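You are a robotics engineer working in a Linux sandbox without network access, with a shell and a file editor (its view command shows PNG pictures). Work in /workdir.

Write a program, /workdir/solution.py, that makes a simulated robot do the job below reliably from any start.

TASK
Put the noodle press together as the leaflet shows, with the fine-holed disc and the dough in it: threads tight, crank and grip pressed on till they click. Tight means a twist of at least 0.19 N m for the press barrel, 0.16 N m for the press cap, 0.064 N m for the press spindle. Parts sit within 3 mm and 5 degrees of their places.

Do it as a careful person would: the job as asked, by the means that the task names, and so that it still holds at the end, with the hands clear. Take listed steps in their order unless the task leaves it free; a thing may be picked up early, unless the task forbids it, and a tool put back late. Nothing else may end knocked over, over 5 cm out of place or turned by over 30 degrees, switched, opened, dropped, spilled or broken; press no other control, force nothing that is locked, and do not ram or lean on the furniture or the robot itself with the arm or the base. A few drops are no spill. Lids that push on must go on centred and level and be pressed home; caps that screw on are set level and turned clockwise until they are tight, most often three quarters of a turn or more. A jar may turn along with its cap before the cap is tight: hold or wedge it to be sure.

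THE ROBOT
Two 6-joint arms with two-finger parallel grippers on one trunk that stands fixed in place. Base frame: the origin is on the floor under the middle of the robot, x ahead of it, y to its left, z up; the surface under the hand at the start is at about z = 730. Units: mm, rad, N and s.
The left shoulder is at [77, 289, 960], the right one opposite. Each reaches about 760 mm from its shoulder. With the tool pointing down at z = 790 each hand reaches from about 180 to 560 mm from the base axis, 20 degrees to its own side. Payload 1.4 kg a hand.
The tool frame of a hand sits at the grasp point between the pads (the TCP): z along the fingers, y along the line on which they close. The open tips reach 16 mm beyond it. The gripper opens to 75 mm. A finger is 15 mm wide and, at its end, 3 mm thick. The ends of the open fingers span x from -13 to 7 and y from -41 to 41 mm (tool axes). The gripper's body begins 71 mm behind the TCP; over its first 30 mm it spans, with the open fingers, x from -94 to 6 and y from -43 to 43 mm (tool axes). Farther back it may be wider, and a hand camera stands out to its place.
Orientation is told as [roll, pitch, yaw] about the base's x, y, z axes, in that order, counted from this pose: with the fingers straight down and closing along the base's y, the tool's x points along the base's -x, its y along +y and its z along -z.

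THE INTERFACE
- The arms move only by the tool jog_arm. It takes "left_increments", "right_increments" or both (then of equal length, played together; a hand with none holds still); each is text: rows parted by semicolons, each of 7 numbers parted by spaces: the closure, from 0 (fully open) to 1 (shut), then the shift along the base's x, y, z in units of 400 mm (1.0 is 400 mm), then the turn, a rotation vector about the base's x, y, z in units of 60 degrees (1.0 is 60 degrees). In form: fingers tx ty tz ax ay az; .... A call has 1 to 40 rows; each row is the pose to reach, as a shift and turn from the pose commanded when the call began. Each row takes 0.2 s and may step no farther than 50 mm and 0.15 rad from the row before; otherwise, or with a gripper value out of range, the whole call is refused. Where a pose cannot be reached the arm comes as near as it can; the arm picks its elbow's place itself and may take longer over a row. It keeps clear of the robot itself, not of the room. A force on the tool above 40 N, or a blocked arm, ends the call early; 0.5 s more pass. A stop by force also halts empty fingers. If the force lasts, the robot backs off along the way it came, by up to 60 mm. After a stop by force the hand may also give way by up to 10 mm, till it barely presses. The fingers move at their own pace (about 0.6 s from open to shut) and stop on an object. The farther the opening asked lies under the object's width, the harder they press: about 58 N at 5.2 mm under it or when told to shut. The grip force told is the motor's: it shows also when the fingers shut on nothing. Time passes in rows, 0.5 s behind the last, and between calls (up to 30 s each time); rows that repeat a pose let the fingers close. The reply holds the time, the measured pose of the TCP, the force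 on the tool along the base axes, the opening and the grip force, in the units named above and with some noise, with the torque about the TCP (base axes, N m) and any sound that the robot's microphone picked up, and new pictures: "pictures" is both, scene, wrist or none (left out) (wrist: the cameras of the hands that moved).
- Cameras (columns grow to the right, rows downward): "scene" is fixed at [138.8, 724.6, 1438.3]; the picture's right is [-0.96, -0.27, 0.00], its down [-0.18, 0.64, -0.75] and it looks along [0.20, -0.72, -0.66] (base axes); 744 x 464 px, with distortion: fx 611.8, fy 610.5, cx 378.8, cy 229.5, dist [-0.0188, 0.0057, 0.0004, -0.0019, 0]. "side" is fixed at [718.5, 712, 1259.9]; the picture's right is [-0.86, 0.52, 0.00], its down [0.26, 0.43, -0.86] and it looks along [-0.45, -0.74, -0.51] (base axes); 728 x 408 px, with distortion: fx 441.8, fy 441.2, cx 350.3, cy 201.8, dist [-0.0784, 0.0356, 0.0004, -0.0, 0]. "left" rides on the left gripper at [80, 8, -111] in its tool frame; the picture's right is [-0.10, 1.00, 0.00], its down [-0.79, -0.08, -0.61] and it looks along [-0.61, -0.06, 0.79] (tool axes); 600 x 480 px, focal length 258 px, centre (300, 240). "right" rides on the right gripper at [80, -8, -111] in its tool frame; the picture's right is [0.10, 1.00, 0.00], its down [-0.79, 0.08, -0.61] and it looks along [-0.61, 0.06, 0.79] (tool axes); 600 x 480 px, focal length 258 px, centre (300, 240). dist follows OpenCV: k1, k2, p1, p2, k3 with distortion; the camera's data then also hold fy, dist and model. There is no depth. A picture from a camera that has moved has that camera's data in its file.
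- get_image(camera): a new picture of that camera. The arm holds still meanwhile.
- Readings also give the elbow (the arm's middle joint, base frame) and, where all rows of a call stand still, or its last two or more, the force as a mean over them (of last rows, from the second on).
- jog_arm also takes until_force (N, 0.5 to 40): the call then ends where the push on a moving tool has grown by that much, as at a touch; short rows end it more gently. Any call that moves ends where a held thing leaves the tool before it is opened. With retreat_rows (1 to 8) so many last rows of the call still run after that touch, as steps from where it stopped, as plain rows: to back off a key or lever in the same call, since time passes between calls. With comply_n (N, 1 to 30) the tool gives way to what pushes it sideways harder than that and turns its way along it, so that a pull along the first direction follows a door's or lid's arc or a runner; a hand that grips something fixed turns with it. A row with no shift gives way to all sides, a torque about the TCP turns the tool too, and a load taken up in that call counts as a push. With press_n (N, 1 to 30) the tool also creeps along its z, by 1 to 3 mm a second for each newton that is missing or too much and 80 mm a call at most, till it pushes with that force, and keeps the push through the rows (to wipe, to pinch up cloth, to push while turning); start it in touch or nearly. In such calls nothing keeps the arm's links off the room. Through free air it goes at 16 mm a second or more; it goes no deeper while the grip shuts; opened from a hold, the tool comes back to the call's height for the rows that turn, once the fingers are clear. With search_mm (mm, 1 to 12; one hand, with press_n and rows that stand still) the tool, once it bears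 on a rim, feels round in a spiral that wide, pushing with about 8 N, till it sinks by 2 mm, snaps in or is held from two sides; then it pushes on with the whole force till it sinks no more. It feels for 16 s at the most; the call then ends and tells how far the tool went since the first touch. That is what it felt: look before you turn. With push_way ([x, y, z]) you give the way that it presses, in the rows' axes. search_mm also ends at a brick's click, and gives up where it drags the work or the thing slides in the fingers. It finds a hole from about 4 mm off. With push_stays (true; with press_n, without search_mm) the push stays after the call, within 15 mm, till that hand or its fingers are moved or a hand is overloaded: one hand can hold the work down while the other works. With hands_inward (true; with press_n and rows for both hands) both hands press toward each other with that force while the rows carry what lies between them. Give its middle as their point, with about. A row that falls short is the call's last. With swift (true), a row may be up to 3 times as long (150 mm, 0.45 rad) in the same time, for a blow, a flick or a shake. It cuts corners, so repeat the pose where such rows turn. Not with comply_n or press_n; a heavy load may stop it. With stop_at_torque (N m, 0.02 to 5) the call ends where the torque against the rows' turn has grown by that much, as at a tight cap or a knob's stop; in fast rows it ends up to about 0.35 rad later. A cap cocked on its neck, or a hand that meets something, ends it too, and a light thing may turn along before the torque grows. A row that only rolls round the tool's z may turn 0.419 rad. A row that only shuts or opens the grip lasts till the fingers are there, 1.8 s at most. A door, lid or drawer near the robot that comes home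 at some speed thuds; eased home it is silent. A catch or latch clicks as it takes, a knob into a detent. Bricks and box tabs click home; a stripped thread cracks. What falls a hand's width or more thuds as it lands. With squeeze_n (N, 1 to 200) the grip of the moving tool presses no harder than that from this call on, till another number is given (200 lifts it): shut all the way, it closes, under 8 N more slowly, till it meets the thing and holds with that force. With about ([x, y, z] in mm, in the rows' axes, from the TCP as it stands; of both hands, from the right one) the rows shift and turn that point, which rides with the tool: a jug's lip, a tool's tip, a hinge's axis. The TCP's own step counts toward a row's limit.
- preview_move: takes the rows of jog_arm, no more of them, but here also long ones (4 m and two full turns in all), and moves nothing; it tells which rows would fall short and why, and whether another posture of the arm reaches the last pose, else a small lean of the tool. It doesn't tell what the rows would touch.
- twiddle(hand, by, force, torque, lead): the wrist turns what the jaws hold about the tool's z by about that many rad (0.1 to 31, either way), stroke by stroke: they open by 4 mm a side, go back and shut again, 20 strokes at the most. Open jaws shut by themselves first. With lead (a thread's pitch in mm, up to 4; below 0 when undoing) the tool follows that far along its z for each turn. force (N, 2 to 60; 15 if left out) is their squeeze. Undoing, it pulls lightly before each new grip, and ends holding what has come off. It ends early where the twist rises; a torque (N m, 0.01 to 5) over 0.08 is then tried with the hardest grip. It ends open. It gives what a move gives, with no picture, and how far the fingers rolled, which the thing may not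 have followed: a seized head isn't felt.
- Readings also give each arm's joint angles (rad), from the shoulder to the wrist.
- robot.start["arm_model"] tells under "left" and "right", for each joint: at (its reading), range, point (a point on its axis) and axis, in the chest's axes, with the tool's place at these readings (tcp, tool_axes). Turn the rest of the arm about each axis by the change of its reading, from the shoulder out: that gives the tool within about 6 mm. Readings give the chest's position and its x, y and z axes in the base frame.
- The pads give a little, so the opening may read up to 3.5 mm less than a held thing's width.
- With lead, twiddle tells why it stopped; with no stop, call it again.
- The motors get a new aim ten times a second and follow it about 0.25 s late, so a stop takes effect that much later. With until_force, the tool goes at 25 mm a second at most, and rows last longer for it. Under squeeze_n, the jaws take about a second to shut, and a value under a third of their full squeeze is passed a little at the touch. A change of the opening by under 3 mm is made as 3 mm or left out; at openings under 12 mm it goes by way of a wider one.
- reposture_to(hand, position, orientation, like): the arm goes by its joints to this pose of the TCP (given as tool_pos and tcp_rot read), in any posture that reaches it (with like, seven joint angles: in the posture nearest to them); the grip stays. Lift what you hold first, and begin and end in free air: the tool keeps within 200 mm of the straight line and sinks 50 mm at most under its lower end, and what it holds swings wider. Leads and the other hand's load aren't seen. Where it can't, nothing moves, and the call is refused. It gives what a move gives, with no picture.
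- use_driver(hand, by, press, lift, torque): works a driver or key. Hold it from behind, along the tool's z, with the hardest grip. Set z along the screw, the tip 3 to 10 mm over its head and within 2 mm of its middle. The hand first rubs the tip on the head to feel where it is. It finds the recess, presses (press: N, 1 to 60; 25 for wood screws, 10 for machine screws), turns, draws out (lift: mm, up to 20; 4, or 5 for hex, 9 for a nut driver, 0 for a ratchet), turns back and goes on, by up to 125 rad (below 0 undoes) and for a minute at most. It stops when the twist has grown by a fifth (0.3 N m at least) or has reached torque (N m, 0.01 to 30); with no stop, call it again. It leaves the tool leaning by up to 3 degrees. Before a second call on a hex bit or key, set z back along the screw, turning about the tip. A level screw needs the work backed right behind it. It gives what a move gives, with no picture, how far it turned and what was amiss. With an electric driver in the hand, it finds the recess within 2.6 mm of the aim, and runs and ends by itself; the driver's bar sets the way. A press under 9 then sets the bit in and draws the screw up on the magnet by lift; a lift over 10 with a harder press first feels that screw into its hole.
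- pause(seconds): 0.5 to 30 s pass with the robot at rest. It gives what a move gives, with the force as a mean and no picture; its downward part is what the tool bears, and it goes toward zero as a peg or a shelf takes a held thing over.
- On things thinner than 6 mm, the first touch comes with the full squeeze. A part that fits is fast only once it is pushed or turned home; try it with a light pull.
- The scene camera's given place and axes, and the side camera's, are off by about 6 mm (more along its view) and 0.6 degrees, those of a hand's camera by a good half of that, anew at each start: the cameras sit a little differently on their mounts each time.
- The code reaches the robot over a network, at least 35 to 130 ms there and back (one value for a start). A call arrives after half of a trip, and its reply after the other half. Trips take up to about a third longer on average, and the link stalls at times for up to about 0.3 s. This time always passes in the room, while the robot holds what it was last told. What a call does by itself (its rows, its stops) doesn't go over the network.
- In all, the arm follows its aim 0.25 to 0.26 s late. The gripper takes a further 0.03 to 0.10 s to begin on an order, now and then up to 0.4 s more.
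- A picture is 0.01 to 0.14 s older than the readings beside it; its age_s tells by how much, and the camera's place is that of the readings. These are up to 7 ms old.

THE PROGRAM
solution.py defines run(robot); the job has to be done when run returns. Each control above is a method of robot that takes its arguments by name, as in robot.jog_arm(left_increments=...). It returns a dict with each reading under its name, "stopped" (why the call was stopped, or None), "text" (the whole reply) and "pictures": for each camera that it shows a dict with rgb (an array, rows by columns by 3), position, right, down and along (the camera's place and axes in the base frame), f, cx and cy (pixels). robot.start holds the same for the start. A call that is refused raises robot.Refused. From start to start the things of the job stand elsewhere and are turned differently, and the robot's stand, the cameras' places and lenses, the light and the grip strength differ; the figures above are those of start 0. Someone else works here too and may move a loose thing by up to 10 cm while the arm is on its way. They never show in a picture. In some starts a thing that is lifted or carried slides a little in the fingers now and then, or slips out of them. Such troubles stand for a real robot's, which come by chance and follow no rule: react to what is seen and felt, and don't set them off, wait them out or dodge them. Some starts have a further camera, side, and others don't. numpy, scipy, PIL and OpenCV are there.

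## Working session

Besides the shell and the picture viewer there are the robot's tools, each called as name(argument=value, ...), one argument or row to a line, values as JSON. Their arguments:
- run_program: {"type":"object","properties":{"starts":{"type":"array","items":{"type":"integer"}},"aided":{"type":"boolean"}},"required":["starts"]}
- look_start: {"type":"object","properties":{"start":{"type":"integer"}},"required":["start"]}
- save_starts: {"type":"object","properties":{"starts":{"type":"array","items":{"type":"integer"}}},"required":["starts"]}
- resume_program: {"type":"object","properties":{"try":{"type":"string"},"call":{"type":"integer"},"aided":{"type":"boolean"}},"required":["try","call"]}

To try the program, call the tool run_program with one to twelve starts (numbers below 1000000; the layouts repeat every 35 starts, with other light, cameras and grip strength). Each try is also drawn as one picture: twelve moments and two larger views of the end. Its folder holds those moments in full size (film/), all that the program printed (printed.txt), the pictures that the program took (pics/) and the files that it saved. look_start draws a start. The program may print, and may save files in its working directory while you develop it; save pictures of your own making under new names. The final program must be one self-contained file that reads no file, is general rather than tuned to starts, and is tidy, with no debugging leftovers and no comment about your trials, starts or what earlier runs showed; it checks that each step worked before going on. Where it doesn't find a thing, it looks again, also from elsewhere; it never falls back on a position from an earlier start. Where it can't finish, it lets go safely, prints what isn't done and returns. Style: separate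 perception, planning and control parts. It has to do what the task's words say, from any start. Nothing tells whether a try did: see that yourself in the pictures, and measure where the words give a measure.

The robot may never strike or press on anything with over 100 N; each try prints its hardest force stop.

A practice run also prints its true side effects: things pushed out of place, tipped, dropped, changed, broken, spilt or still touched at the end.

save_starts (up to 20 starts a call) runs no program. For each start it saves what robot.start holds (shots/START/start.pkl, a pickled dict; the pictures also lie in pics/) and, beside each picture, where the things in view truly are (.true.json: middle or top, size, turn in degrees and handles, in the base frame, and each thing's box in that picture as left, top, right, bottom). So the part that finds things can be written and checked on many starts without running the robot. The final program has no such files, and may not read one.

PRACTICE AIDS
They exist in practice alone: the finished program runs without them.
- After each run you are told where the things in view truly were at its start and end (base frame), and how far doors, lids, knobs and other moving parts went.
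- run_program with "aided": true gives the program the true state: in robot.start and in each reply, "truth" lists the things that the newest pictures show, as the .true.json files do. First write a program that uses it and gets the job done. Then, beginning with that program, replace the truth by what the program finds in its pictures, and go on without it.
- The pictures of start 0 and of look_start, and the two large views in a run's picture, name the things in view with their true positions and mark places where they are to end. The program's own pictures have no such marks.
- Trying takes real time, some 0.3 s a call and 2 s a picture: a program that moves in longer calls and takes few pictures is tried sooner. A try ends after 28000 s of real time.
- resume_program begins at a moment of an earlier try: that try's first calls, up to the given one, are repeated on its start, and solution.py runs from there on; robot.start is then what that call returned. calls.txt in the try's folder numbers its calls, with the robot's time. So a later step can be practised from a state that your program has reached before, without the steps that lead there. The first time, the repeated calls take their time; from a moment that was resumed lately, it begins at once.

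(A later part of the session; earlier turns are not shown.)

```bash
cd /workdir; cat src/60_mover.py src/50_hand.py
```

```text
# =============================================================================
# Control: moving through the room, taking parts up and setting them down
# =============================================================================

class Trouble(Exception):
    """Something did not go as planned."""


class NoWay(Trouble):
    """No hand can take a part where it should go."""


class Moved(Trouble):
    """A thing was found a little way off its place, so that the hand needs a new plan."""


@dataclass
class Cargo(Thing):
    """A part in a hand (its pose is in the tool's frame), the grasp by which it was taken, and how it lay."""

    name: str
    grasp: np.ndarray
    origin: Thing


class Mover:
    """Moves the hands through the room, and parts with them."""

    def __init__(self, robot, calibration, room, planner):
        self.room, self.planner = room, planner
        self.hands = {side: Hand(robot, side, calibration) for side in SIDES}

    def check(self, hand):
        """Raises Trouble if the hand's last move did not come to its end."""
        stopped = hand.reply["stopped"] or ("out of reach" if hand.fell_short else "")
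        if hand.cargo and ("left the tool" in stopped or hand.opening < hand.hold.width - PARTS[hand.cargo.name].give - 6):
            stopped = "the %s slipped out" % hand.cargo.name
            self.room.put(hand.cargo.name, hand.cargo.origin)
            hand.cargo = None
        if stopped:
            raise Trouble("the %s hand was stopped (%s)" % (hand.side, stopped))

    def move(self, hand, tool, speed, **options):
        """Takes the hand straight to a pose nearby."""
        path = hand.line(tool, speed)
        if hand.chain.room(path).min() < 0:
            raise Trouble("the %s hand cannot go straight on" % hand.side)
        hand.follow(path, **options)
        self.check(hand)

    def way_to(self, hand, tool, opening=None):
        """Joint angles on a free way to a pose, or None; an empty hand is to take the opening meanwhile."""
        self.room.postures = {side: each.posture for side, each in self.hands.items()}
        if opening is not None:
            self.room.postures[hand.side].opening = max(opening, hand.opening)
        return self.room.route(hand.side, hand.chain.ik(tool))

    def travel(self, hand, tool, opening=None, path=None):
        """Takes the hand to a pose on a free way."""
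        path = self.way_to(hand, tool, opening) if path is None else path
        if path is None:
            raise Trouble("there is no free way for the %s hand" % hand.side)
        hand.follow(path, None if opening is None else 1 - opening / FULL_OPENING)
        self.check(hand)

    def draw_off(self, hand, tool, speed=8):
        """Takes the hand straight toward a pose, as far as the arm can go."""
        path = hand.line(tool, speed)
        path = path[np.cumprod(hand.chain.room(path) > 0.04) > 0]
        if len(path) and hand.follow(path)["stopped"]:
            self.check(hand)

    def give_way(self, side):
        """Parks a hand if there is a free way, and tells whether it is parked."""
        hand = self.hands[side]
        tool = hand.chain.fk(self.planner.parked[side].q)
        if gap(hand.pose, tool)[0] < 20:
            return True
        path = self.way_to(hand, tool)
        if path is not None:
            self.travel(hand, tool, path=path)
        return path is not None

    def park(self, *sides):
        """Parks hands, in an order in which they get past each other."""
        for side in [side for side in sides if not self.give_way(side)]:
            if not self.give_way(side):
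                raise Trouble("there is no free way back for the %s hand" % side)

    def approach(self, hand, name, part, hold, grasp):
        """Brings the open hand round a part, after a last look at it."""
        thing = self.room.things[name]
        expected, middle = thing.pose, thing.middle
        self.travel(hand, withdrawn(expected @ grasp, self.planner.STAND_OFF), hold.jaws)
        belief = refit(thing, [hand.shot()])
        if belief.match < 0.5:
            raise Trouble("the %s is not where it was" % name)
        thing.pose = belief.pose
        tool = (unspun(thing.pose, expected) if part.round else thing.pose) @ grasp
        if np.linalg.norm(thing.middle - middle) > 16 or hand.chain.room(hand.line(tool, 6)).min() < 0.02:
            raise Moved("the %s has moved" % name)
        if np.linalg.norm(thing.middle - middle) > 5:
            self.move(hand, withdrawn(tool, self.planner.STAND_OFF), 8)
        self.move(hand, withdrawn(tool, 22), 15)
        hand.hold = hold
        self.move(hand, shifted(tool, -hold.dig * Z), 6, touch=hold.dig > 0)

    def grip(self, hand, name, part, hold, grasp):
        self.approach(hand, name, part, hold, grasp)
        if part.give:
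            hand.set_jaws(hold.width + 4, rows=3)
        hand.set_jaws(0, part.squeeze, 6)
        if not -4.4 - part.give < hand.opening - hold.width < 2:
            raise Trouble("the jaws closed to %.0f mm on the %s" % (hand.opening, name))

    def pick(self, name, transfer):
        hand, part = self.hands[transfer.side], PARTS[name]
        self.grip(hand, name, part, transfer.hold, transfer.grasp)
        held, shape = inverse(hand.pose) @ self.room.things[name].pose, SHAPES[name]
        held[1, 3] -= (held @ transfer.grasp)[1, 3]
        if part.give:
            shape = shape.squashed(held[1, :3], (hand.opening + 0.5) / transfer.hold.width)
        hand.cargo = Cargo(shape, held, name, transfer.grasp, self.room.take(name))
        self.move(hand, shifted(hand.pose, part.rise * Z), 8)
        self.look_in_hand(hand)
        return hand

    @staticmethod
    def look_in_hand(hand):
        """Finds how the cargo sits in the fingers."""
        hand.cargo.pose = inverse(hand.pose) @ refit_held(hand.pose, hand.cargo, hand.shot()).pose

    def let_go(self, hand, opening=None):
        """Opens the hand and draws it away."""
        hand.set_jaws(opening or hand.hold.jaws)
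        hand.hold = hand.cargo = None
        self.draw_off(hand, withdrawn(hand.pose, self.planner.STAND_OFF))

    def set_down(self, hand, thing, release):
        """Sets the hand's cargo down to lie as thing; release is the tool's pose there if nothing has slid."""
        cargo = hand.cargo
        self.travel(hand, shifted(release @ inverse(cargo.pose @ cargo.grasp), PARTS[cargo.name].rise * Z))
        self.look_in_hand(hand)
        self.move(hand, shifted(release @ inverse(cargo.pose @ cargo.grasp), -3 * Z), 5, touch=True)
        self.room.put(cargo.name, thing)
        self.let_go(hand)

    def fetch(self, name, ends):
        """Takes a part up so that it can go to one of the end stands, if need be after setting it down anew."""
        for _ in range(6):
            transfers = self.planner.transfers(name, ends) or self.planner.transfers(name, ends, tuple(self.room.things))
            if not transfers:
                raise NoWay("no hand can bring the %s to its place" % name)
            self.park(other_side(transfers[0].side))
            try:
                hand = self.pick(name, transfers[0])
            except Moved:
                continue
            if len(transfers) == 1:
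                return hand, transfers[0]
            self.set_down(hand, Thing(SHAPES[name], transfers[0].goal), transfers[0].release)
        raise Trouble("the %s does not come to lie well" % name)

    def shift(self, name, ends):
        """Moves a part to one of the end stands."""
        hand, transfer = self.fetch(name, ends)
        self.set_down(hand, Thing(hand.cargo.origin.shape, transfer.goal), transfer.release)

    def put_back(self, hand):
        """Lifts the cargo clear of everything and lays it where it was taken from."""
        cargo, things = hand.cargo, self.room.things
        points = place(hand.pose @ cargo.pose, cargo.shape.corners)
        lifts = [lift for lift in (15, 40, 65) if all(self.room.from_thing(thing, points + lift * Z, 0.0) > 8 for thing in things.values())]
        self.draw_off(hand, shifted(hand.pose, min(lifts, default=65) * Z))
        self.set_down(hand, cargo.origin, cargo.origin.pose @ cargo.grasp)

    def free_hands(self):
        """Lets go of what the hands grip, puts back what they carry, and parks them."""
        for hand in sorted(self.hands.values(), key=lambda hand: hand.cargo is not None):
            hand.relax()
            try:
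                if hand.cargo:
                    self.put_back(hand)
                else:
                    if hand.hold:
                        self.let_go(hand)
                    self.give_way(hand.side)
            except Trouble as trouble:
                print("While freeing the hands: %s." % trouble)
            if hand.hold:
                self.let_go(hand)
        self.park(*SIDES)
# =============================================================================
# Control: moving one hand
# =============================================================================

class Hand:
    """An arm with its gripper and camera, moved in terms of where the tool truly is.

    Friction makes each joint rest a dead band behind its command; lead is how far the command is ahead
    of the joint, and play the way that the joint moved last.
    """

    DEAD_BAND = np.array([5, 15.5, 9.5, 12, 7.5, 8.5]) * 1e-3
    STIFFNESS = np.array([75, 75, 75, 20, 20, 20.0])
    IDLE, RUN_UP = 7e-4, 0.018
    ROW_SHIFT, ROW_TURN, MOST_ROWS = 45.0, 0.14, 40

    def __init__(self, robot, side, calibration):
        self.robot, self.side, self.calibration = robot, side, calibration
        self.chain = calibration.chains[side]
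        self.lead, self.play = np.zeros(6), np.zeros(6)
        self.closure, self.hold, self.cargo, self.fell_short = 0.0, None, None, False
        self.read(robot.start)

    def read(self, reply):
        self.reply, self.fell_short = reply, False
        self.q = np.array(reply[self.side + "_joint angles"])[Chain.MOVING]
        finer = self.chain.ik(read_pose(reply, self.side))
        if np.all(np.abs(finer - self.q) < 0.01):
            self.q = (self.q + finer) / 2
        self.opening = reply[self.side + "_grip_width"]
        self.force = np.array(reply[self.side + "_ft_force"])
        self.torque = np.array(reply[self.side + "_wrist_torque"])

    @property
    def joints(self):
        return self.q + self.calibration.bend(self.side, self.q, self.play)

    @property
    def pose(self):
        return self.chain.fk(self.joints)

    @property
    def posture(self):
        return Posture(self.joints, self.opening, self.cargo)

    @property
    def hindered(self):
        """Whether some row of the last move was out of reach."""
        return "out of reach" in self.reply["text"]

    @property
    def heard_click(self):
        """Whether the microphone picked up a catch during the last move."""
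        sounds = self.reply["text"].partition("heard:")[2]
        return "snap" in sounds or "click" in sounds

    def shot(self):
        picture = self.robot.get_image(camera=self.side)["pictures"][self.side]
        shot = Shot(self.side, picture, self.q, self.play, self.opening)
        shot.mask_hand(self.calibration.mount(self.side))
        self.calibration.locate(shot)
        shot.mask_platform()
        return shot

    def jog(self, commands, closure=None, **options):
        """Sends commanded poses (as the motors read them), one a row."""
        self.closure = self.closure if closure is None else closure
        start = self.chain.fk(self.q + self.lead)
        rows = np.c_[np.full(len(commands), self.closure), (commands[:, :3, 3] - start[:3, 3]) / 400,
                     turn_vector(commands[:, :3, :3] @ start[:3, :3].T) / np.radians(60)]
        text = ";".join(" ".join("%.6f" % value for value in row) for row in rows)
        reply = self.robot.jog_arm(**{self.side + "_increments": text, "pictures": "none", **options})
        self.read(reply)
        return reply

    def stay(self, rows, closure=None, **options):
        """Rows that stand still, for the fingers or for pressing."""
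        return self.jog(np.tile(self.chain.fk(self.q + self.lead), (rows, 1, 1)), closure, **options)

    def follow(self, path, closure=None, rest=0, touch=False, **options):
        """Goes through true joint angles, one a row. Returns the last reply; early, if it was stopped.

        With touch, what the joints fall short by counts as pressing on something and not as sag.
        """
        path = list(path)
        limits = np.array([self.ROW_SHIFT, self.ROW_TURN]) * (3 if options.get("swift") else 1)
        while True:
            true, q, lead, play, run = self.joints, self.q, self.lead, self.play, np.zeros(6)
            commands = [self.chain.fk(q + lead)]
            while path and len(commands) < self.MOST_ROWS - 6 - rest:
                target = path.pop(0)
                moving = np.abs(target - true) > self.IDLE
                way = np.where(moving, np.sign(target - true), play)
                run = np.where(way == play, run, 0) + moving * np.abs(target - true)
                true, play = np.where(moving, target, true), way
                q = np.where(moving, true - self.calibration.bend(self.side, true, play), q)
                lead = np.where(moving, play * self.DEAD_BAND, lead)
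                command = self.chain.fk(q + lead)
                count = int(max(np.divide(gap(commands[-1], command), limits))) + 1
                commands += list(blend(commands[-1], command, np.arange(1, count + 1) / count))
            extra = {} if not path else {"pictures": "none"}
            reply = self.jog(np.array(commands[1:] + commands[-1:] * (0 if path else rest)), closure, **{**options, **extra})
            self.play, self.lead = play, lead + q - self.q
            if not touch:
                self.lead = np.where(run > 0.008, lead, np.clip(self.lead, -1.4 * self.DEAD_BAND, 1.4 * self.DEAD_BAND))
            self.fell_short = self.hindered and max(np.divide(gap(self.pose, self.chain.fk(true)), (14, 0.08))) > 1
            if reply["stopped"] or self.fell_short:
                self.lead = np.zeros(6)
                return reply
            if not path:
                return reply

    def line(self, target, speed=30.0, start=None):
        """Joint angles on the straight way to a pose, speed mm apart at most."""
        start = self.pose if start is None else start
        distance, angle = gap(start, target)
        count = int(max(distance, 300 * angle) / speed) + 1
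        return self.chain.ik(blend(start, target, np.arange(1, count + 1) / count))

    def move(self, target, speed=30.0, **options):
        return self.follow(self.line(target, speed), **options)

    def settle(self, target, point=np.zeros(3), within=0.6, tries=3):
        """Brings a point of the tool's frame exactly to where the target pose has it, from above.

        Small steps stick and slip, so every joint takes a short run-up each time.
        """
        goal = self.chain.ik(target)
        travel = goal - self.chain.ik(shifted(target, 9 * Z))
        way = np.where(travel < 0, -1.0, 1.0)
        run = way * np.maximum(np.abs(travel), self.RUN_UP)
        for attempt in range(tries):
            self.follow([(self.joints + goal - run) / 2] * (gap(self.pose, target)[0] > 15) + [goal - run] * 2
                        + [goal - run * share for share in (2 / 3, 1 / 3, 0)])
            miss = (place(self.pose, point[None]) - place(target, point[None]))[0]
            if self.reply["stopped"] or (np.hypot(miss[0], miss[1]) < within * (1 + 0.1 * attempt) and abs(miss[2]) < 3 * within):
                break

    def set_jaws(self, opening, squeeze=200.0, rows=2):
        return self.stay(rows, 1 - opening / FULL_OPENING, squeeze_n=squeeze)

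    def swing(self, centre, angle, sink=0.0, stride=0.2, **options):
        """Turns the tool by an angle about the upright line through centre, and lowers it meanwhile."""
        start = self.pose
        shares = np.linspace(0, 1, int(abs(angle) / stride) + 2)
        tools = np.array([shifted(turned(start, share * angle * Z, centre), -share * sink * Z) for share in shares])
        return self.follow(self.chain.ik(tools), swift=True, **options)

    def push(self, anchor, force, point):
        """Lets the arm, whose motors would rest at anchor, bear on what it touches with a force at a point."""
        torques = self.chain.torques(self.joints, force, point)
        command = anchor + torques / self.STIFFNESS + np.clip(torques / 0.3, -1, 1) * self.DEAD_BAND
        start = self.q + self.lead
        count = int(np.abs(command - start).max() / 0.03) + 2
        reply = self.jog(self.chain.fk(np.vstack([np.linspace(start, command, count + 1)[1:], command])))
        self.lead = np.zeros(6) if reply["stopped"] else command - self.q
        return reply

    def relax(self):
        """Commands the joints to where they are, so that the arm bears on nothing."""
        return self.push(self.q, np.zeros(3), np.zeros(3))
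```

```bash
cd /workdir; cat src/46_steps.py src/62_scout.py
```

```text
# =============================================================================
# Planning: the steps of the work, and the place for it
# =============================================================================

TURNER, HOLDER = "right", "left"
PIN = np.array([53.0, 0.0, 0.0])


@dataclass
class Thread:
    """How a part is screwed on: the hold for it, the twist asked (N m), and a squeeze that slips at about three times that.

    The open jaws are over the part when drawn back by clear.
    """

    hold: Hold
    twist: float
    squeeze: float
    pitch: float
    clear: float

    @property
    def proof(self):
        """The wrist's reading (N m) that shows the thread to be well over tight, whatever the joint's own friction."""
        return 0.17 + 1.35 * self.twist


@dataclass
class Step:
    """How a part joins the press. The heights are those of its underside over the ring's.

    It first meets the press at mouth, the hand brings it down to entry, and it is home at seat.
    There at least the share likeness of its edges shows.
    """

    name: str
    mouth: float
    entry: float
    seat: float
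    thread: Thread = None
    clicks: bool = False
    likeness: float = 0.45
    usable: object = ordinary

    def scene(self, home):
        """The middle and the size of what a camera has to see while the part goes in: the mouth, and brass below it."""
        lower = max(self.mouth - 200, 0)
        return at_height(home, BOARD_TOP + self.mouth - lower)[:3, 3], 60 + 0.4 * lower


STEPS = (
    Step("disc", 19.0, 27.0, 4.8, likeness=0.65),
    Step("barrel", 19.0, 15.0, 7.3, Thread(Hold(50, 95, 3, 0), 0.19, 26, 3.0, 52), usable=lambda hold: abs(hold.tilt) < 0.7),
    Step("dough", 117.3, 62.0, 6.5, likeness=0.6, usable=lambda hold: hold.height > 60),
    Step("piston", 117.3, 104.0, 88.3, usable=lambda hold: hold.width < 20),
    Step("cap", 117.3, 114.0, 107.0, Thread(Hold(57.5, 6, 6, 0), 0.16, 23, 3.0, 46), usable=lambda hold: hold.width > 50),
    Step("spindle", 137.0, 131.0, 114.0, Thread(Hold(21.2, 103, 3, 0), 0.064, 22, 4.0, 25)),
    Step("crank", 233.0, 226.0, 222.5, clicks=True),
    Step("grip", 250.5, 238.0, 228.5, clicks=True, usable=lambda hold: abs(hold.tilt) < 1.0),
)
LOOSE = ("barrel", "dough", "piston", "cap", "grip")
# The space that the press and the hand on its handle take up, in the ring's frame.
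WORK_SPACE = Shape(Lathe([(0, -15), (62, -15), (62, 260), (0, 260)]), Block([0, -36, -15], [185, 36, 45]),
                   Block([60, -42, 22], [300, 42, 45]), Block([40, -75, 45], [300, 75, 200]))
ROOMY_WORK_SPACE = Shape(Lathe([(0, -15), (85, -15), (85, 100), (0, 100)]), Block([0, -55, -15], [290, 55, 100]))


def press_shape(places):
    """The ring with the parts that are on it, whose poses are given in its frame."""
    shape = SHAPES["ring"]
    for name, where in places.items():
        if name != "dough":
            shape = shape.joined(SHAPES[name], where)
    return shape


def places_for(step, places):
    """Where the step's part may be home, in the ring's frame; the leaflet's way first."""
    if step.name == "crank":
        yaws = heading(places["spindle"][:3, 0]) + np.pi / 2 * np.arange(4)
        return [upright(step.seat * Z, yaw) for yaw in yaws[np.argsort(np.cos(yaws))]]
    return [upright(step.seat * Z + (places["crank"][:3, :3] @ PIN if step.name == "grip" else 0))]


class SitePlanner:
    """Finds where the press is best put together, and how the hands can work on it there."""

    CLEARING = 25.0
    CREEP = -0.2  # How far the press may turn along as its threads are tightened.

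    def __init__(self, room, grasps):
        self.room, self.grasps = room, grasps

    def end_stands(self, step, ring, places):
        """Stands from which the step's part can be let down into the press."""
        lowest = max(step.entry, step.mouth - 8)
        return [self.grasps.stand(step.name, ring @ at_height(where, lowest), -60.0 * rank,
                                  (TURNER,) if step.clicks else SIDES, rise=step.mouth + 14 - lowest, close=("ring",),
                                  usable=lambda hold: ordinary(hold) and step.usable(hold))
                for rank, where in enumerate(places_for(step, places))]

    def hovering(self, step, transfer, ends, opening, cargo):
        """The goal, and the tool's pose over it, that suit both the carrying hand and the one that looks on; None if out of reach."""
        chain, best, most = self.room.chains[transfer.side], None, -np.inf
        for score, goal, release in self.grasps.releases(PARTS[step.name], transfer, ends)[:12]:
            rises = self.room.things["ring"].pose[2, 3] + step.mouth - goal[2, 3] + np.array([24, 19, 14, 10])
            tools = shifted(release @ inverse(cargo.pose @ cargo.grasp), np.outer(rises, Z))
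            able = chain.room(chain.ik(tools)) > self.room.JOINT_ROOM
            if able.any():
                tool = tools[able.argmax()]
                carrier = Posture(chain.ik(tool), opening, cargo)
                views = viewpoints(self.room, *step.scene(goal), {other_side(transfer.side): carrier}, WATCH_DIP, swing_way(tool))
                worth = score - 3 * able.argmax() - 2 * strain(carrier.q) + (views[0][0] + min(len(views), 4) if views else -100)
                if worth > most:
                    best, most = (goal, tool), worth
        return best

    def spot_for_disc(self, site):
        """The pose of the ring at which a hand best brings the disc to it: where it is, the site, or elsewhere."""
        things, ring = self.room.things, self.room.things["ring"]
        options = [(0, ring.pose), (0, site)]
        options += [(stand.merit - 30, stand.pose) for stand in self.grasps.relays("ring", 0.0)[:30] if stand.best > -20]
        start, worths = self.grasps.present_stand("disc"), []
        for merit, where in options:
            things["ring"] = Thing(ring.shape, where)
            worths.append(merit + self.grasps.links(PARTS["disc"], [start] + self.end_stands(STEPS[0], where, {}))[0, 1])
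        things["ring"] = ring
        return options[np.argmax(worths)][1]

    def press_hold(self, side, part, frame=np.eye(4), others=None):
        """The score, the hold and the grasp by which a hand best takes the press at a part, whose pose in it is frame."""
        press = self.room.things["ring"]
        thing = Thing(press.shape.moved(inverse(frame)), press.pose @ frame)
        scores = self.grasps.rate(side, "ring", part, thing, 5, others=others)
        hold, spin = np.unravel_index(scores.argmax(), scores.shape)
        return scores.max(), part.holds[hold], frame @ part.grasps[hold, spin]

    def rim_holds(self):
        """The best side, hold and grasp for the top of the ring's wall, in each of three directions."""
        scores = np.array([self.grasps.rate(side, "ring", RIM, self.room.things["ring"], 10) for side in SIDES])
        out = []
        for sector in range(3):
            these = np.where((RIM.spins + 0.01) % np.pi // (np.pi / 3) == sector, scores, -np.inf)
            side, hold, spin = np.unravel_index(these.argmax(), these.shape)
            if np.isfinite(these.max()):
                out.append((SIDES[side], RIM.holds[hold], RIM.grasps[hold, spin]))
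        return out

    def stroke(self, hold, centre, others):
        """The first and last yaw of the widest clockwise turn that the turning hand can make round a part."""
        chain = self.room.chains[TURNER]
        yaws = heading(centre - chain.base) + np.arange(2.0, -2.0, -0.1)
        q = chain.ik(pose(centre) @ hold.grasps(yaws))
        free = self.room.clearance(TURNER, Posture(q, hold.jaws), skip=("ring",), others=others) >= 3 * self.room.TIGHT
        runs, count = ndimage.label(free & (chain.room(q) > 0.13))
        widest = yaws[runs == 1 + np.bincount(runs, minlength=2)[1:].argmax()] if count else yaws[:1]
        return widest[0], widest[-1]

    def intruders(self, site):
        """The things that lie in the work space of a site."""
        return [name for name, thing in self.room.things.items()
                if name != "ring" and WORK_SPACE.distance(place(inverse(site) @ thing.pose, thing.shape.corners)).min() < 0]

    def clearing_order(self, names):
        """The parts to move out of the way, in their order; first a barrel that could roll off the board or against a hand."""
        room, others = self.room, [name for name in names if name != "barrel"]
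        barrel = room.things["barrel"]
        rolled = shifted(barrel.pose, np.outer([-30, 30], np.cross(barrel.pose[:3, 2], Z)))
        may_fall = (room.floor(place(rolled, barrel.shape.middle[None])) < BOARD_TOP).any()
        may_meet = any(room.from_thing(room.things[name], place(rolled, barrel.shape.corners), 0.0).min() < 15 for name in others + ["disc"])
        return ["barrel"] + others if may_fall or may_meet or "barrel" in names else others

    def stands_aside(self, name, site):
        """Stands for a part that keep it well away from a site."""
        self.room.things["work space"] = Thing(ROOMY_WORK_SPACE, site)
        try:
            return [stand for lean in PARTS[name].leans for stand in self.grasps.relays(name, lean)]
        finally:
            del self.room.things["work space"]

    def sites(self, steps):
        """Poses of the ring for these steps, the best first, each with the loose parts that have to make room for it."""
        room, things = self.room, self.room.things
        bases = {side: room.chains[side].base for side in SIDES}
        options, present = [], things["ring"].pose
        for site in [present] + [upright(spot, yaw) for spot, _ in self.grasps.spots(15) for yaw in np.radians(np.arange(50, 126, 12))]:
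            reach, span = (np.linalg.norm(site[:2, 3] - bases[side][:2]) for side in (TURNER, HOLDER))
            if 215 < reach < 365 and span < 690:
                inside = self.intruders(site)
                merit = (20 * (site is present) - max(reach - 290, 250 - reach, 0) / 4 - max(span - 560, 0) / 8
                         - 8 * abs(heading(site[:3, 0]) - 1.4))
                options.append((merit - self.CLEARING * len(inside), site, [name for name in inside if name in LOOSE]))
        chosen = []
        for option in sorted(options, key=lambda option: -option[0]):
            if len(chosen) < 16 and all(np.hypot(*np.multiply(gap(option[1], other[1]), (1, 70))) > 35 for other in chosen):
                chosen.append(option)
        try:
            worths = []
            for merit, site, in_the_way in chosen:
                room.things = {name: thing for name, thing in things.items() if name not in in_the_way}
                worths.append(merit + self._worth(site, steps, in_the_way))
        finally:
            room.things = things
        return [chosen[k][1:] for k in np.argsort(worths)[::-1]]

    def _worth(self, site, steps, in_the_way):
        """How well, with the ring at a site, the hands can hold it, turn the threads and take up the parts.

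        Loose parts that the press would hem in are added to in_the_way.
        """
        room, places = self.room, {}
        worth = -200.0 * (room.footing(Thing(SHAPES["ring"], site), ("ring",)) < 14)
        for step in STEPS:
            if step in steps and step.name in room.things:
                room.things.pop("ring", None)
                freely = self.grasps.present_stand(step.name).best
                room.things["ring"] = Thing(press_shape(places), site)
                loss = max(freely, -60) - max(self.grasps.present_stand(step.name).best, -60)
                if loss > self.CLEARING and step.name in LOOSE:
                    in_the_way.append(step.name)
                worth -= min(loss, self.CLEARING) if step.name in LOOSE else 2 * loss
                del room.things[step.name]
            if step in steps and step.thread:
                for creep in (self.CREEP, 0.0):
                    room.things["ring"] = Thing(press_shape(places), site @ upright(np.zeros(3), creep))
                    score, hold, grasp = self.press_hold(HOLDER, HANDLE)
                    worth += max(score, -100) / 3
                others = Posture(room.chains[HOLDER].ik(site @ grasp), hold.jaws)
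                first, last = self.stroke(step.thread.hold, site[:3, 3] + step.mouth * Z, others)
                worth += 4 * (first - last) - 60 * (first - last < 1.0)
            places[step.name] = places_for(step, places)[0]
        return worth
# =============================================================================
# Control: looking round
# =============================================================================

class Scout:
    """Takes the hand cameras to where they show things, and keeps the room's list of things true."""

    def __init__(self, mover, calibration):
        self.mover, self.calibration, self.room = mover, calibration, mover.room

    def first_survey(self):
        """Takes pictures all over the workplace and calibrates the arms by them."""
        def glide(hand, q):
            hand.follow(self.room.steps(hand.side, [hand.joints, q], 36))
            self.mover.check(hand)

        calibration, hands, parked = self.calibration, self.mover.hands, self.mover.planner.parked
        glide(hands["left"], parked["left"].q)
        for side in SIDES[::-1]:
            for tool in survey_poses(hands[side].chain, side):
                glide(hands[side], hands[side].chain.ik(tool))
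                calibration.add(hands[side].shot())
            glide(hands[side], parked[side].q)
            calibration.measure_fingers(side)
        calibration.guess_board()
        agreeing = calibration.solve((60, 40, 25, 15, 8, 5, 3, 2, 2))
        if min(agreeing.values()) < 100:
            raise Trouble("the board is not to be seen")
        calibration.shift_ranges()
        shots, calibration.shots = calibration.shots, []
        return shots

    def survey(self):
        """Takes pictures all over the workplace, each time from somewhat other places."""
        shots, room = [], self.room
        for side in SIDES:
            hand = self.mover.hands[side]
            for tool in survey_poses(hand.chain, side):
                tools = nudged(tool, room.random.normal(0, [20, 20, 15, 0.06, 0.06, 0.12], (20, 6)))
                q = hand.chain.ik(tools)
                good = (room.clearance(side, Posture(q), others=self.mover.hands[other_side(side)].posture) > 2 * room.WIDE) & (strain(q) < 9)
                if good.any():
                    self.mover.travel(hand, tools[good.argmax()], FULL_OPENING)
                    shots.append(hand.shot())
            self.mover.park(side)
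        return shots

    def take_stock(self, shots, names):
        """Finds the named parts in shots and enters them in the room. Returns the names not found."""
        things = self.room.things
        bare = "barrel" in names
        names = [name for name in names if name not in things or not still_there(things[name], shots)]
        if not names:
            return []
        spares = ["spare disc %d" % k for k in range(3) if "disc" in names]
        wanted = ["press" if name == "ring" and not bare else name for name in names] + ["disc"] * len(spares[1:])
        for name in things.keys() & set(spares + names) - {"ring"}:
            self.room.take(name) if name in names else things.pop(name)
        known = [things[name] for name in things if name not in names]
        sightings = find_parts(self.calibration.board_pose, shots, wanted, known)
        discs = [sighting for sighting in sightings if sighting.name == "disc"]
        holes = [max(hole_count(disc.pose, shot) for shot in nearest_shots(disc, shots, 2)) for disc in discs]
        found = dict(zip(spares, discs))
        if max(holes, default=0) >= 18:
            found["disc"] = found.pop(spares[np.argmax(holes)])
        for sighting in sightings:
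            if sighting.name == "barrel" and knurl_lead(sighting.pose, nearest_shots(sighting, shots, 4)) < 0:
                sighting.pose = end_for_end(sighting)
            if sighting.name == "dough" and sighting.pose[2, 2] < 0:
                sighting.pose = end_for_end(sighting)
            if sighting.name in ("ring", "press"):
                found["ring"] = Thing(things.get("ring", sighting).shape, sighting.pose)
            elif sighting.name != "disc":
                found[sighting.name] = sighting
        for name, thing in found.items():
            self.room.put(name, thing)
        return [name for name in names if name not in found]

    def look_at(self, point, size, sides, dip, across=None):
        """A near picture of what lies within size of a point, by one of these hands; the other one stays where it is."""
        hands = self.mover.hands
        for _, side, tool in viewpoints(self.room, point, size, {side: hands[other_side(side)].posture for side in sides}, dip, across):
            path = self.mover.way_to(hands[side], tool, FULL_OPENING)
            if path is not None:
                self.mover.travel(hands[side], tool, FULL_OPENING, path)
                return hands[side].shot()
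        raise Trouble("no hand can look at %s" % np.rint(point))
```

```bash
cd /workdir; cat src/42_grasps.py
```

```text
# =============================================================================
# Planning: grasps and transfers
# =============================================================================

@dataclass(eq=False)
class Hold:
    """A way to hold a part: across width at a height on its axis, depth beyond the TCP, leaning by tilt.

    The hand aims lower by the length dig, so that the fingertips are sure to bear on the board. The jaws come
    wider than the part by gape, and close across its axis unless the hand is turned by roll. A makeshift is only
    good for fetching a part from an awkward place.
    """

    width: float
    height: float
    depth: float
    tilt: float
    merit: float = 0.0
    frame: np.ndarray = field(default_factory=lambda: np.eye(4))
    dig: float = 0.0
    gape: float = 16.0
    roll: float = 0.0
    makeshift: bool = False

    @property
    def jaws(self):
        """The opening to come with."""
        return min(FULL_OPENING, self.width + self.gape)

    def grasps(self, spins):
        """The tool's poses in the part's frame, from these sides."""
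        axes = hand_axes(spins, self.tilt) @ turn(self.roll * Z)
        return self.frame @ pose(self.height * Z - self.depth * axes[..., 2], axes)


def holds(width, height, depth, tilts, best=0.0, merit=0.0, frame=np.eye(4)):
    """Holds at several tilts (degrees); the nearer to the best tilt, the better."""
    return [Hold(width, height, depth, np.radians(tilt), merit - abs(tilt - best) / 12, frame) for tilt in tilts]


def low_holds(width, foot, tilts, best=0.0, merit=0.0, dig=0.0):
    """Holds with the fingertips' lowest corner at the height foot."""
    out = holds(width, foot, 10, tilts, best, merit)
    for hold in out:
        hold.height += 6 * np.cos(hold.tilt) + max(7 * np.sin(hold.tilt), -10 * np.sin(hold.tilt))
        hold.dig = dig
    return out


def makeshifts(width, heights, *kinds):
    """Makeshift holds for a part on its side, the first height being the best; each kind is a depth, a gape and a merit."""
    return [Hold(width, height, depth, np.radians(sign * tilt), merit - abs(height - heights[0]) / 5, gape=gape, makeshift=True)
            for height in heights for depth, gape, merit in kinds for sign in (1, -1) for tilt in range(40, 150, 10)]


def end_holds(length, depth, merit):
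    """Makeshift holds for a short part on its side, with a finger at each of its ends."""
    return [Hold(length, length / 2, depth, FLAT, merit, roll=sign * FLAT, makeshift=True) for sign in (1, -1)]


def ordinary(hold):
    return not hold.makeshift


@dataclass
class Part:
    """How a part is handled: its holds, the squeeze, and the sides from which it can be taken.

    leans lists the angles at which it can be set down. A soft part yields to the jaws by give at most. It is
    lifted clear by rise, and in the press the jaws may open by leeway. A reversible part is alike at both ends.
    """

    holds: list
    squeeze: float
    spins: np.ndarray = field(default_factory=lambda: np.radians(np.arange(0, 360, 15)))
    round: bool = True
    leans: tuple = (0.0,)
    give: float = 0.0
    rise: float = 30.0
    leeway: float = 16.0
    reversible: bool = False

    @cached_property
    def grasps(self):
        return np.array([hold.grasps(self.spins) for hold in self.holds])


# A part that is set down askew falls back on its foot.
ASKEW, FLAT = 0.6, np.pi / 2
HANDLE_FRAME = pose([0, 0, 9.5]) @ ALONG_X
STEEP = (-100, -85, -70, -55, -45, -35, -20, 0, 20, 35, 45, 55, 70, 85, 100, 115, 130)
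GENTLE = (-30, -15, 0, 10, 20, 30, 40, 48)
PARTS = {
    "ring": Part(low_holds(61, 3, GENTLE, 10), 200, round=False),
    "disc": Part(holds(49, 1.1, 11, (-10, 0, 10, 20, 30, 37), 0) + low_holds(49, 1.3, (0, 7), 0, -20, dig=6), 18, leans=(), leeway=6),
    "barrel": Part(holds(51, 78, 0, STEEP, 30) + holds(50, 95, 3, STEEP[:-3], 20, -1)
                   + makeshifts(51, (50, 22, 85), (5, 16, -16), (9, 11, -26)), 200, leans=(0.0, FLAT)),
    "dough": Part(holds(41, 70, 6, STEEP[2:-3], 10) + holds(41, 45, 2, STEEP + (145,), 40, -15)
                  + makeshifts(41, (48, 60, 71), (5, 16, -18), (9, 11, -28)), 4.5, leans=(0.0, FLAT), give=10, reversible=True),
    "piston": Part(low_holds(16, 12.5, GENTLE + (-42, 60, 70, 80)) + low_holds(42.6, 2, GENTLE, merit=-15), 30,
                   leans=(0.0, ASKEW), leeway=9),
    "cap": Part(low_holds(57.5, 2.5, GENTLE + (-42, 60, 70)) + low_holds(23.6, 17, GENTLE, merit=-3), 200, leans=(0.0, ASKEW)),
    "spindle": Part(holds(21.2, 103, 3, GENTLE + (60,)) + holds(21.2, 103, 12, (-105, -90, -75, -60, -45, 45, 60, 75, 90, 105), 0, -5),
                    200, leans=(FLAT,), rise=50),
    "crank": Part(low_holds(19, 3.8, (-40, -30, -20, -10, 0, 10, 20, 30, 40), 5), 200, np.array([0, np.pi]), round=False),
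    "grip": Part(holds(21, 19, 10, STEEP, 30) + makeshifts(21, (19, 9, 28), (12, 16, -16), (12, 8, -26)) + end_holds(35, 9, -24),
                 200, leans=(0.0, FLAT)),
}
RIM = Part(low_holds(61, 16, (0, 10, 20, 30)), 12)
HANDLE = Part(holds(19, 110, 11.5, (-58, -52, -46), -30, 0, HANDLE_FRAME) + holds(19, 110, 11.5, (-40,), -40, -8, HANDLE_FRAME),
              200, np.array([np.pi]), round=False)


@dataclass
class Stand:
    """A pose of a part, with each side's scores (holds, spins) for handling it there, and the stand that it falls into."""

    pose: np.ndarray
    scores: dict
    merit: float = 0.0
    fallen: "Stand" = None

    @property
    def best(self):
        return max(scores.max() for scores in self.scores.values())

    @property
    def settled(self):
        return self.fallen or self


@dataclass
class Transfer:
    """One hand takes a part at grasp (the tool in the part's frame) and lets it go with the tool at release.

    choice is the grasp's place in the part's table of holds and spins.
    """

    side: str
    hold: Hold
    grasp: np.ndarray
    goal: np.ndarray
    release: np.ndarray
    choice: tuple


def withdrawn(tools, distance):
    return tools @ pose([0, 0, -distance])


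def strain(q):
    """How unsteady the arm is for being stretched out."""
    return 8 * ramp(q[..., 2], 1.0, 0.7) + 60 * ramp(q[..., 2], 0.7, 0.4)


def upright(spot, yaw=0.0):
    return pose(spot, turn(yaw * Z))


def resting(shape, spot, yaw, lean):
    """A part with its middle over a spot, its top leaning toward the heading yaw."""
    axes = turn(yaw * Z) @ turn(lean * Y)
    return pose(spot - (axes @ shape.middle) * [1, 1, 0] - (shape.corners @ axes[2]).min() * Z, axes)


class GraspPlanner:
    """Chooses hands, holds and spots to set things down by trying them all against the room."""

    STAND_OFF = 45.0
    TRANSFER_COST = 45.0

    def __init__(self, room):
        self.room = room
        self.parked = {side: Posture(room.chains[side].ik(pose([240, -400, 985] * MIRROR[side], hand_axes(-0.5 * MIRROR[side][1], 0.1))))
                       for side in SIDES}

    def rate(self, side, name, part, thing, rise=30.0, close=(), others=None, usable=ordinary):
        """Scores (holds, spins) for handling a part, placed as thing, that comes or goes rise mm upright.

        The score is -inf where there is no room, and for holds that are not usable.
        """
        room, chain, where = self.room, self.room.chains[side], thing.pose
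        scores, tools = np.full(part.grasps.shape[:2], -np.inf), where @ part.grasps
        able = (tools[..., 2, 2] < 0.2) & np.array([[usable(hold)] for hold in part.holds])
        able[able] = chain.room(chain.ik(tools[able])) > room.JOINT_ROOM + 0.04
        sizes = np.array([[(hold.width, hold.jaws)] for hold in part.holds])
        for width, jaws in np.unique(sizes[able.any(1), 0], axis=0):
            def clearance(q):
                return room.clearance(side, Posture(q, jaws), close, (name,), others or self.parked[other_side(side)])

            these = able & (sizes == (width, jaws)).all(-1)
            at_grasp = clearance(chain.ik(tools[these]))
            these[these] = at_grasp >= room.TIGHT
            poses = tools[these]
            way = [poses, shifted(poses, rise * Z), withdrawn(poses, 20), withdrawn(poses, self.STAND_OFF)]
            q = chain.ik(np.stack(way))
            joint_room = chain.room(q).min(0)
            own = room.from_thing(thing, *room.spheres(side, Posture(q[0], width + 3))[:2])
            clear = np.array([at_grasp[at_grasp >= room.TIGHT], clearance(q[1]) - 3, clearance(q[2]) - 2, clearance(q[3]) - 6])
            score = (0.6 * np.minimum(clear, 20).mean(0) + 15 * np.minimum(joint_room, 0.35)
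                     - 1.5 * np.abs(q[0, :, 4] - np.pi / 2) - 0.5 * np.abs(q[0, :, 5]) - strain(q).max(0)
                     - 40 * ~room.overlooks(side, way[3], where[:3, 3]))
            good = (clear.min(0) >= room.TIGHT) & (own > -0.5) & (joint_room > room.JOINT_ROOM + 0.04)
            scores[these] = np.where(good & (np.ptp(q, axis=0).max(-1) < 0.9), score, -np.inf)
        return scores + [[hold.merit] for hold in part.holds]

    def stand(self, name, where, merit=0.0, sides=SIDES, **conditions):
        part, thing = PARTS[name], Thing(SHAPES[name], where)
        return Stand(where, {side: self.rate(side, name, part, thing, **conditions) if side in sides
                             else np.full(part.grasps.shape[:2], -np.inf) for side in SIDES}, merit)

    def present_stand(self, name, **conditions):
        return self.stand(name, self.room.grounded(self.room.things[name]), rise=PARTS[name].rise, **conditions)

    def spots(self, stride):
        """Points on a grid over the board, and how far each lies from the nearer arm's base."""
        x, y = (np.arange(-half + 38, half - 37, stride) for half in BOARD_HALF)
        spots = place(self.room.calibration.board_pose, np.array([(a, b, 0) for a in x for b in y]))
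        spans = np.min([np.linalg.norm((spots - chain.base)[:, :2], axis=1) for chain in self.room.chains.values()], 0)
        return [(spot, span) for spot, span in zip(spots, spans) if spot[0] > 230 and span < 560]

    def relays(self, name, lean, usable=ordinary):
        """Stands on free spots of the board, at which a part leans by an angle."""
        shape, part = SHAPES[name], PARTS[name]
        yaws = np.radians(np.arange(0, 360, 45)) if lean or not part.round else [0.0]
        poses, spans = zip(*[(resting(shape, spot, yaw, lean), span) for spot, span in self.spots(35) for yaw in yaws])
        footing = np.array([self.room.footing(Thing(shape, where), (name,)) for where in poses])
        merits = np.minimum(footing, 55) / 5 - 11 - 8 * (lean > 0) - 20 * ramp(footing, 28, 12) - 8 * ramp(np.array(spans), 440, 560)
        stands = []
        for k in np.argsort(-merits + self.room.random.uniform(0, 3, len(poses))):
            if footing[k] > 12 and len(stands) < 110 and all(np.hypot(*np.multiply(gap(poses[k], s.pose), (1, 90))) > 65 for s in stands):
                stands.append(self.stand(name, poses[k], merits[k], usable=usable))
                if lean == ASKEW:
                    stands[-1].fallen = self.stand(name, upright(at_height(poses[k], BOARD_TOP)[:3, 3]))
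        return stands

    def transfers(self, name, ends, close=()):
        """The best series of transfers that brings a part to one of the end stands; empty if there is none."""
        part, start = PARTS[name], self._start(name, ends, close)
        if not ends or not np.isfinite(start.best):
            return []
        handy = [part.holds[k] for scores in start.scores.values() for k in np.argsort(-scores.max(1))[:4] if np.isfinite(scores[k].max())]
        stands = [start] + ends
        worth, way = self._best_way(part, stands, len(ends))
        for lean in part.leans:
            if worth > (-60 if lean else -25):
                break
            stands += self.relays(name, lean, lambda hold: ordinary(hold) or hold in handy)
            worth, way = self._best_way(part, stands, len(ends))
        return [self._transfer(part, stands[a].settled, stands[b]) for a, b in zip(way, way[1:])]

    def _start(self, name, ends, close):
        """The stand where a part lies. Of the poses that tell the same of a leaning part, the handiest becomes its pose."""
        part, thing = PARTS[name], self.room.things[name]
        poses = [thing.pose]
        if part.round and abs(thing.pose[2, 2]) < 0.98:
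            poses += [end_for_end(thing)] * part.reversible
            poses = [where @ pose(rotation=turn(heading(where[2]) * Z)) for where in poses]
        starts = []
        for thing.pose in poses:
            starts.append(self.present_stand(name, close=close, usable=lambda hold: True))
        best = np.argmax([max(self.links(part, [start] + ends)[0, 1:].max(initial=-np.inf), start.best - 60) for start in starts])
        thing.pose = poses[best]
        return starts[best]

    @staticmethod
    def links(part, stands):
        """The worth of the best single transfer from each stand to each other one."""
        def choices(stand):
            return np.concatenate([stand.scores[side].max(1) if part.round else stand.scores[side].ravel() for side in SIDES])

        arrivals = np.array([choices(stand) + stand.merit for stand in stands])
        return np.array([(choices(stand.settled) + arrivals).max(1) for stand in stands])

    def _best_way(self, part, stands, end_count):
        """The worth of the best way from the first stand to an end stand (they follow it), and its stands."""
        links = self.links(part, stands) - self.TRANSFER_COST
        links[1:1 + end_count] = -np.inf
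        worth, ways = links[0], [[0, k] for k in range(len(stands))]
        for _ in range(2):
            longer = worth[:, None] + links
            ways = [ways[j] + [k] if longer[j, k] > worth[k] else ways[k] for k, j in enumerate(longer.argmax(0))]
            worth = np.maximum(worth, longer.max(0))
        end = 1 + worth[1:1 + end_count].argmax()
        return worth[end], ways[end] if np.isfinite(worth[end]) else []

    @staticmethod
    def _transfer(part, start, end):
        taken, given = (np.array([stand.scores[side] for side in SIDES]) for stand in (start, end))
        total = taken + (given.max(-1, keepdims=True) if part.round else given)
        side, hold, first = np.unravel_index(total.argmax(), total.shape)
        second = given[side, hold].argmax() if part.round else first
        return Transfer(SIDES[side], part.holds[hold], part.grasps[hold, first], end.settled.pose,
                        end.pose @ part.grasps[hold, second], (hold, first))

    @staticmethod
    def releases(part, transfer, ends):
        """Scores, goals and tool poses of the ways to bring a part to the end stands, once it is held for a transfer."""
        hold, first = transfer.choice
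        ways = [(end.merit + end.scores[transfer.side][hold, spin], end.pose, end.pose @ part.grasps[hold, spin])
                for end in ends for spin in (range(len(part.spins)) if part.round else [first])]
        return sorted((way for way in ways if np.isfinite(way[0])), key=lambda way: -way[0])
```

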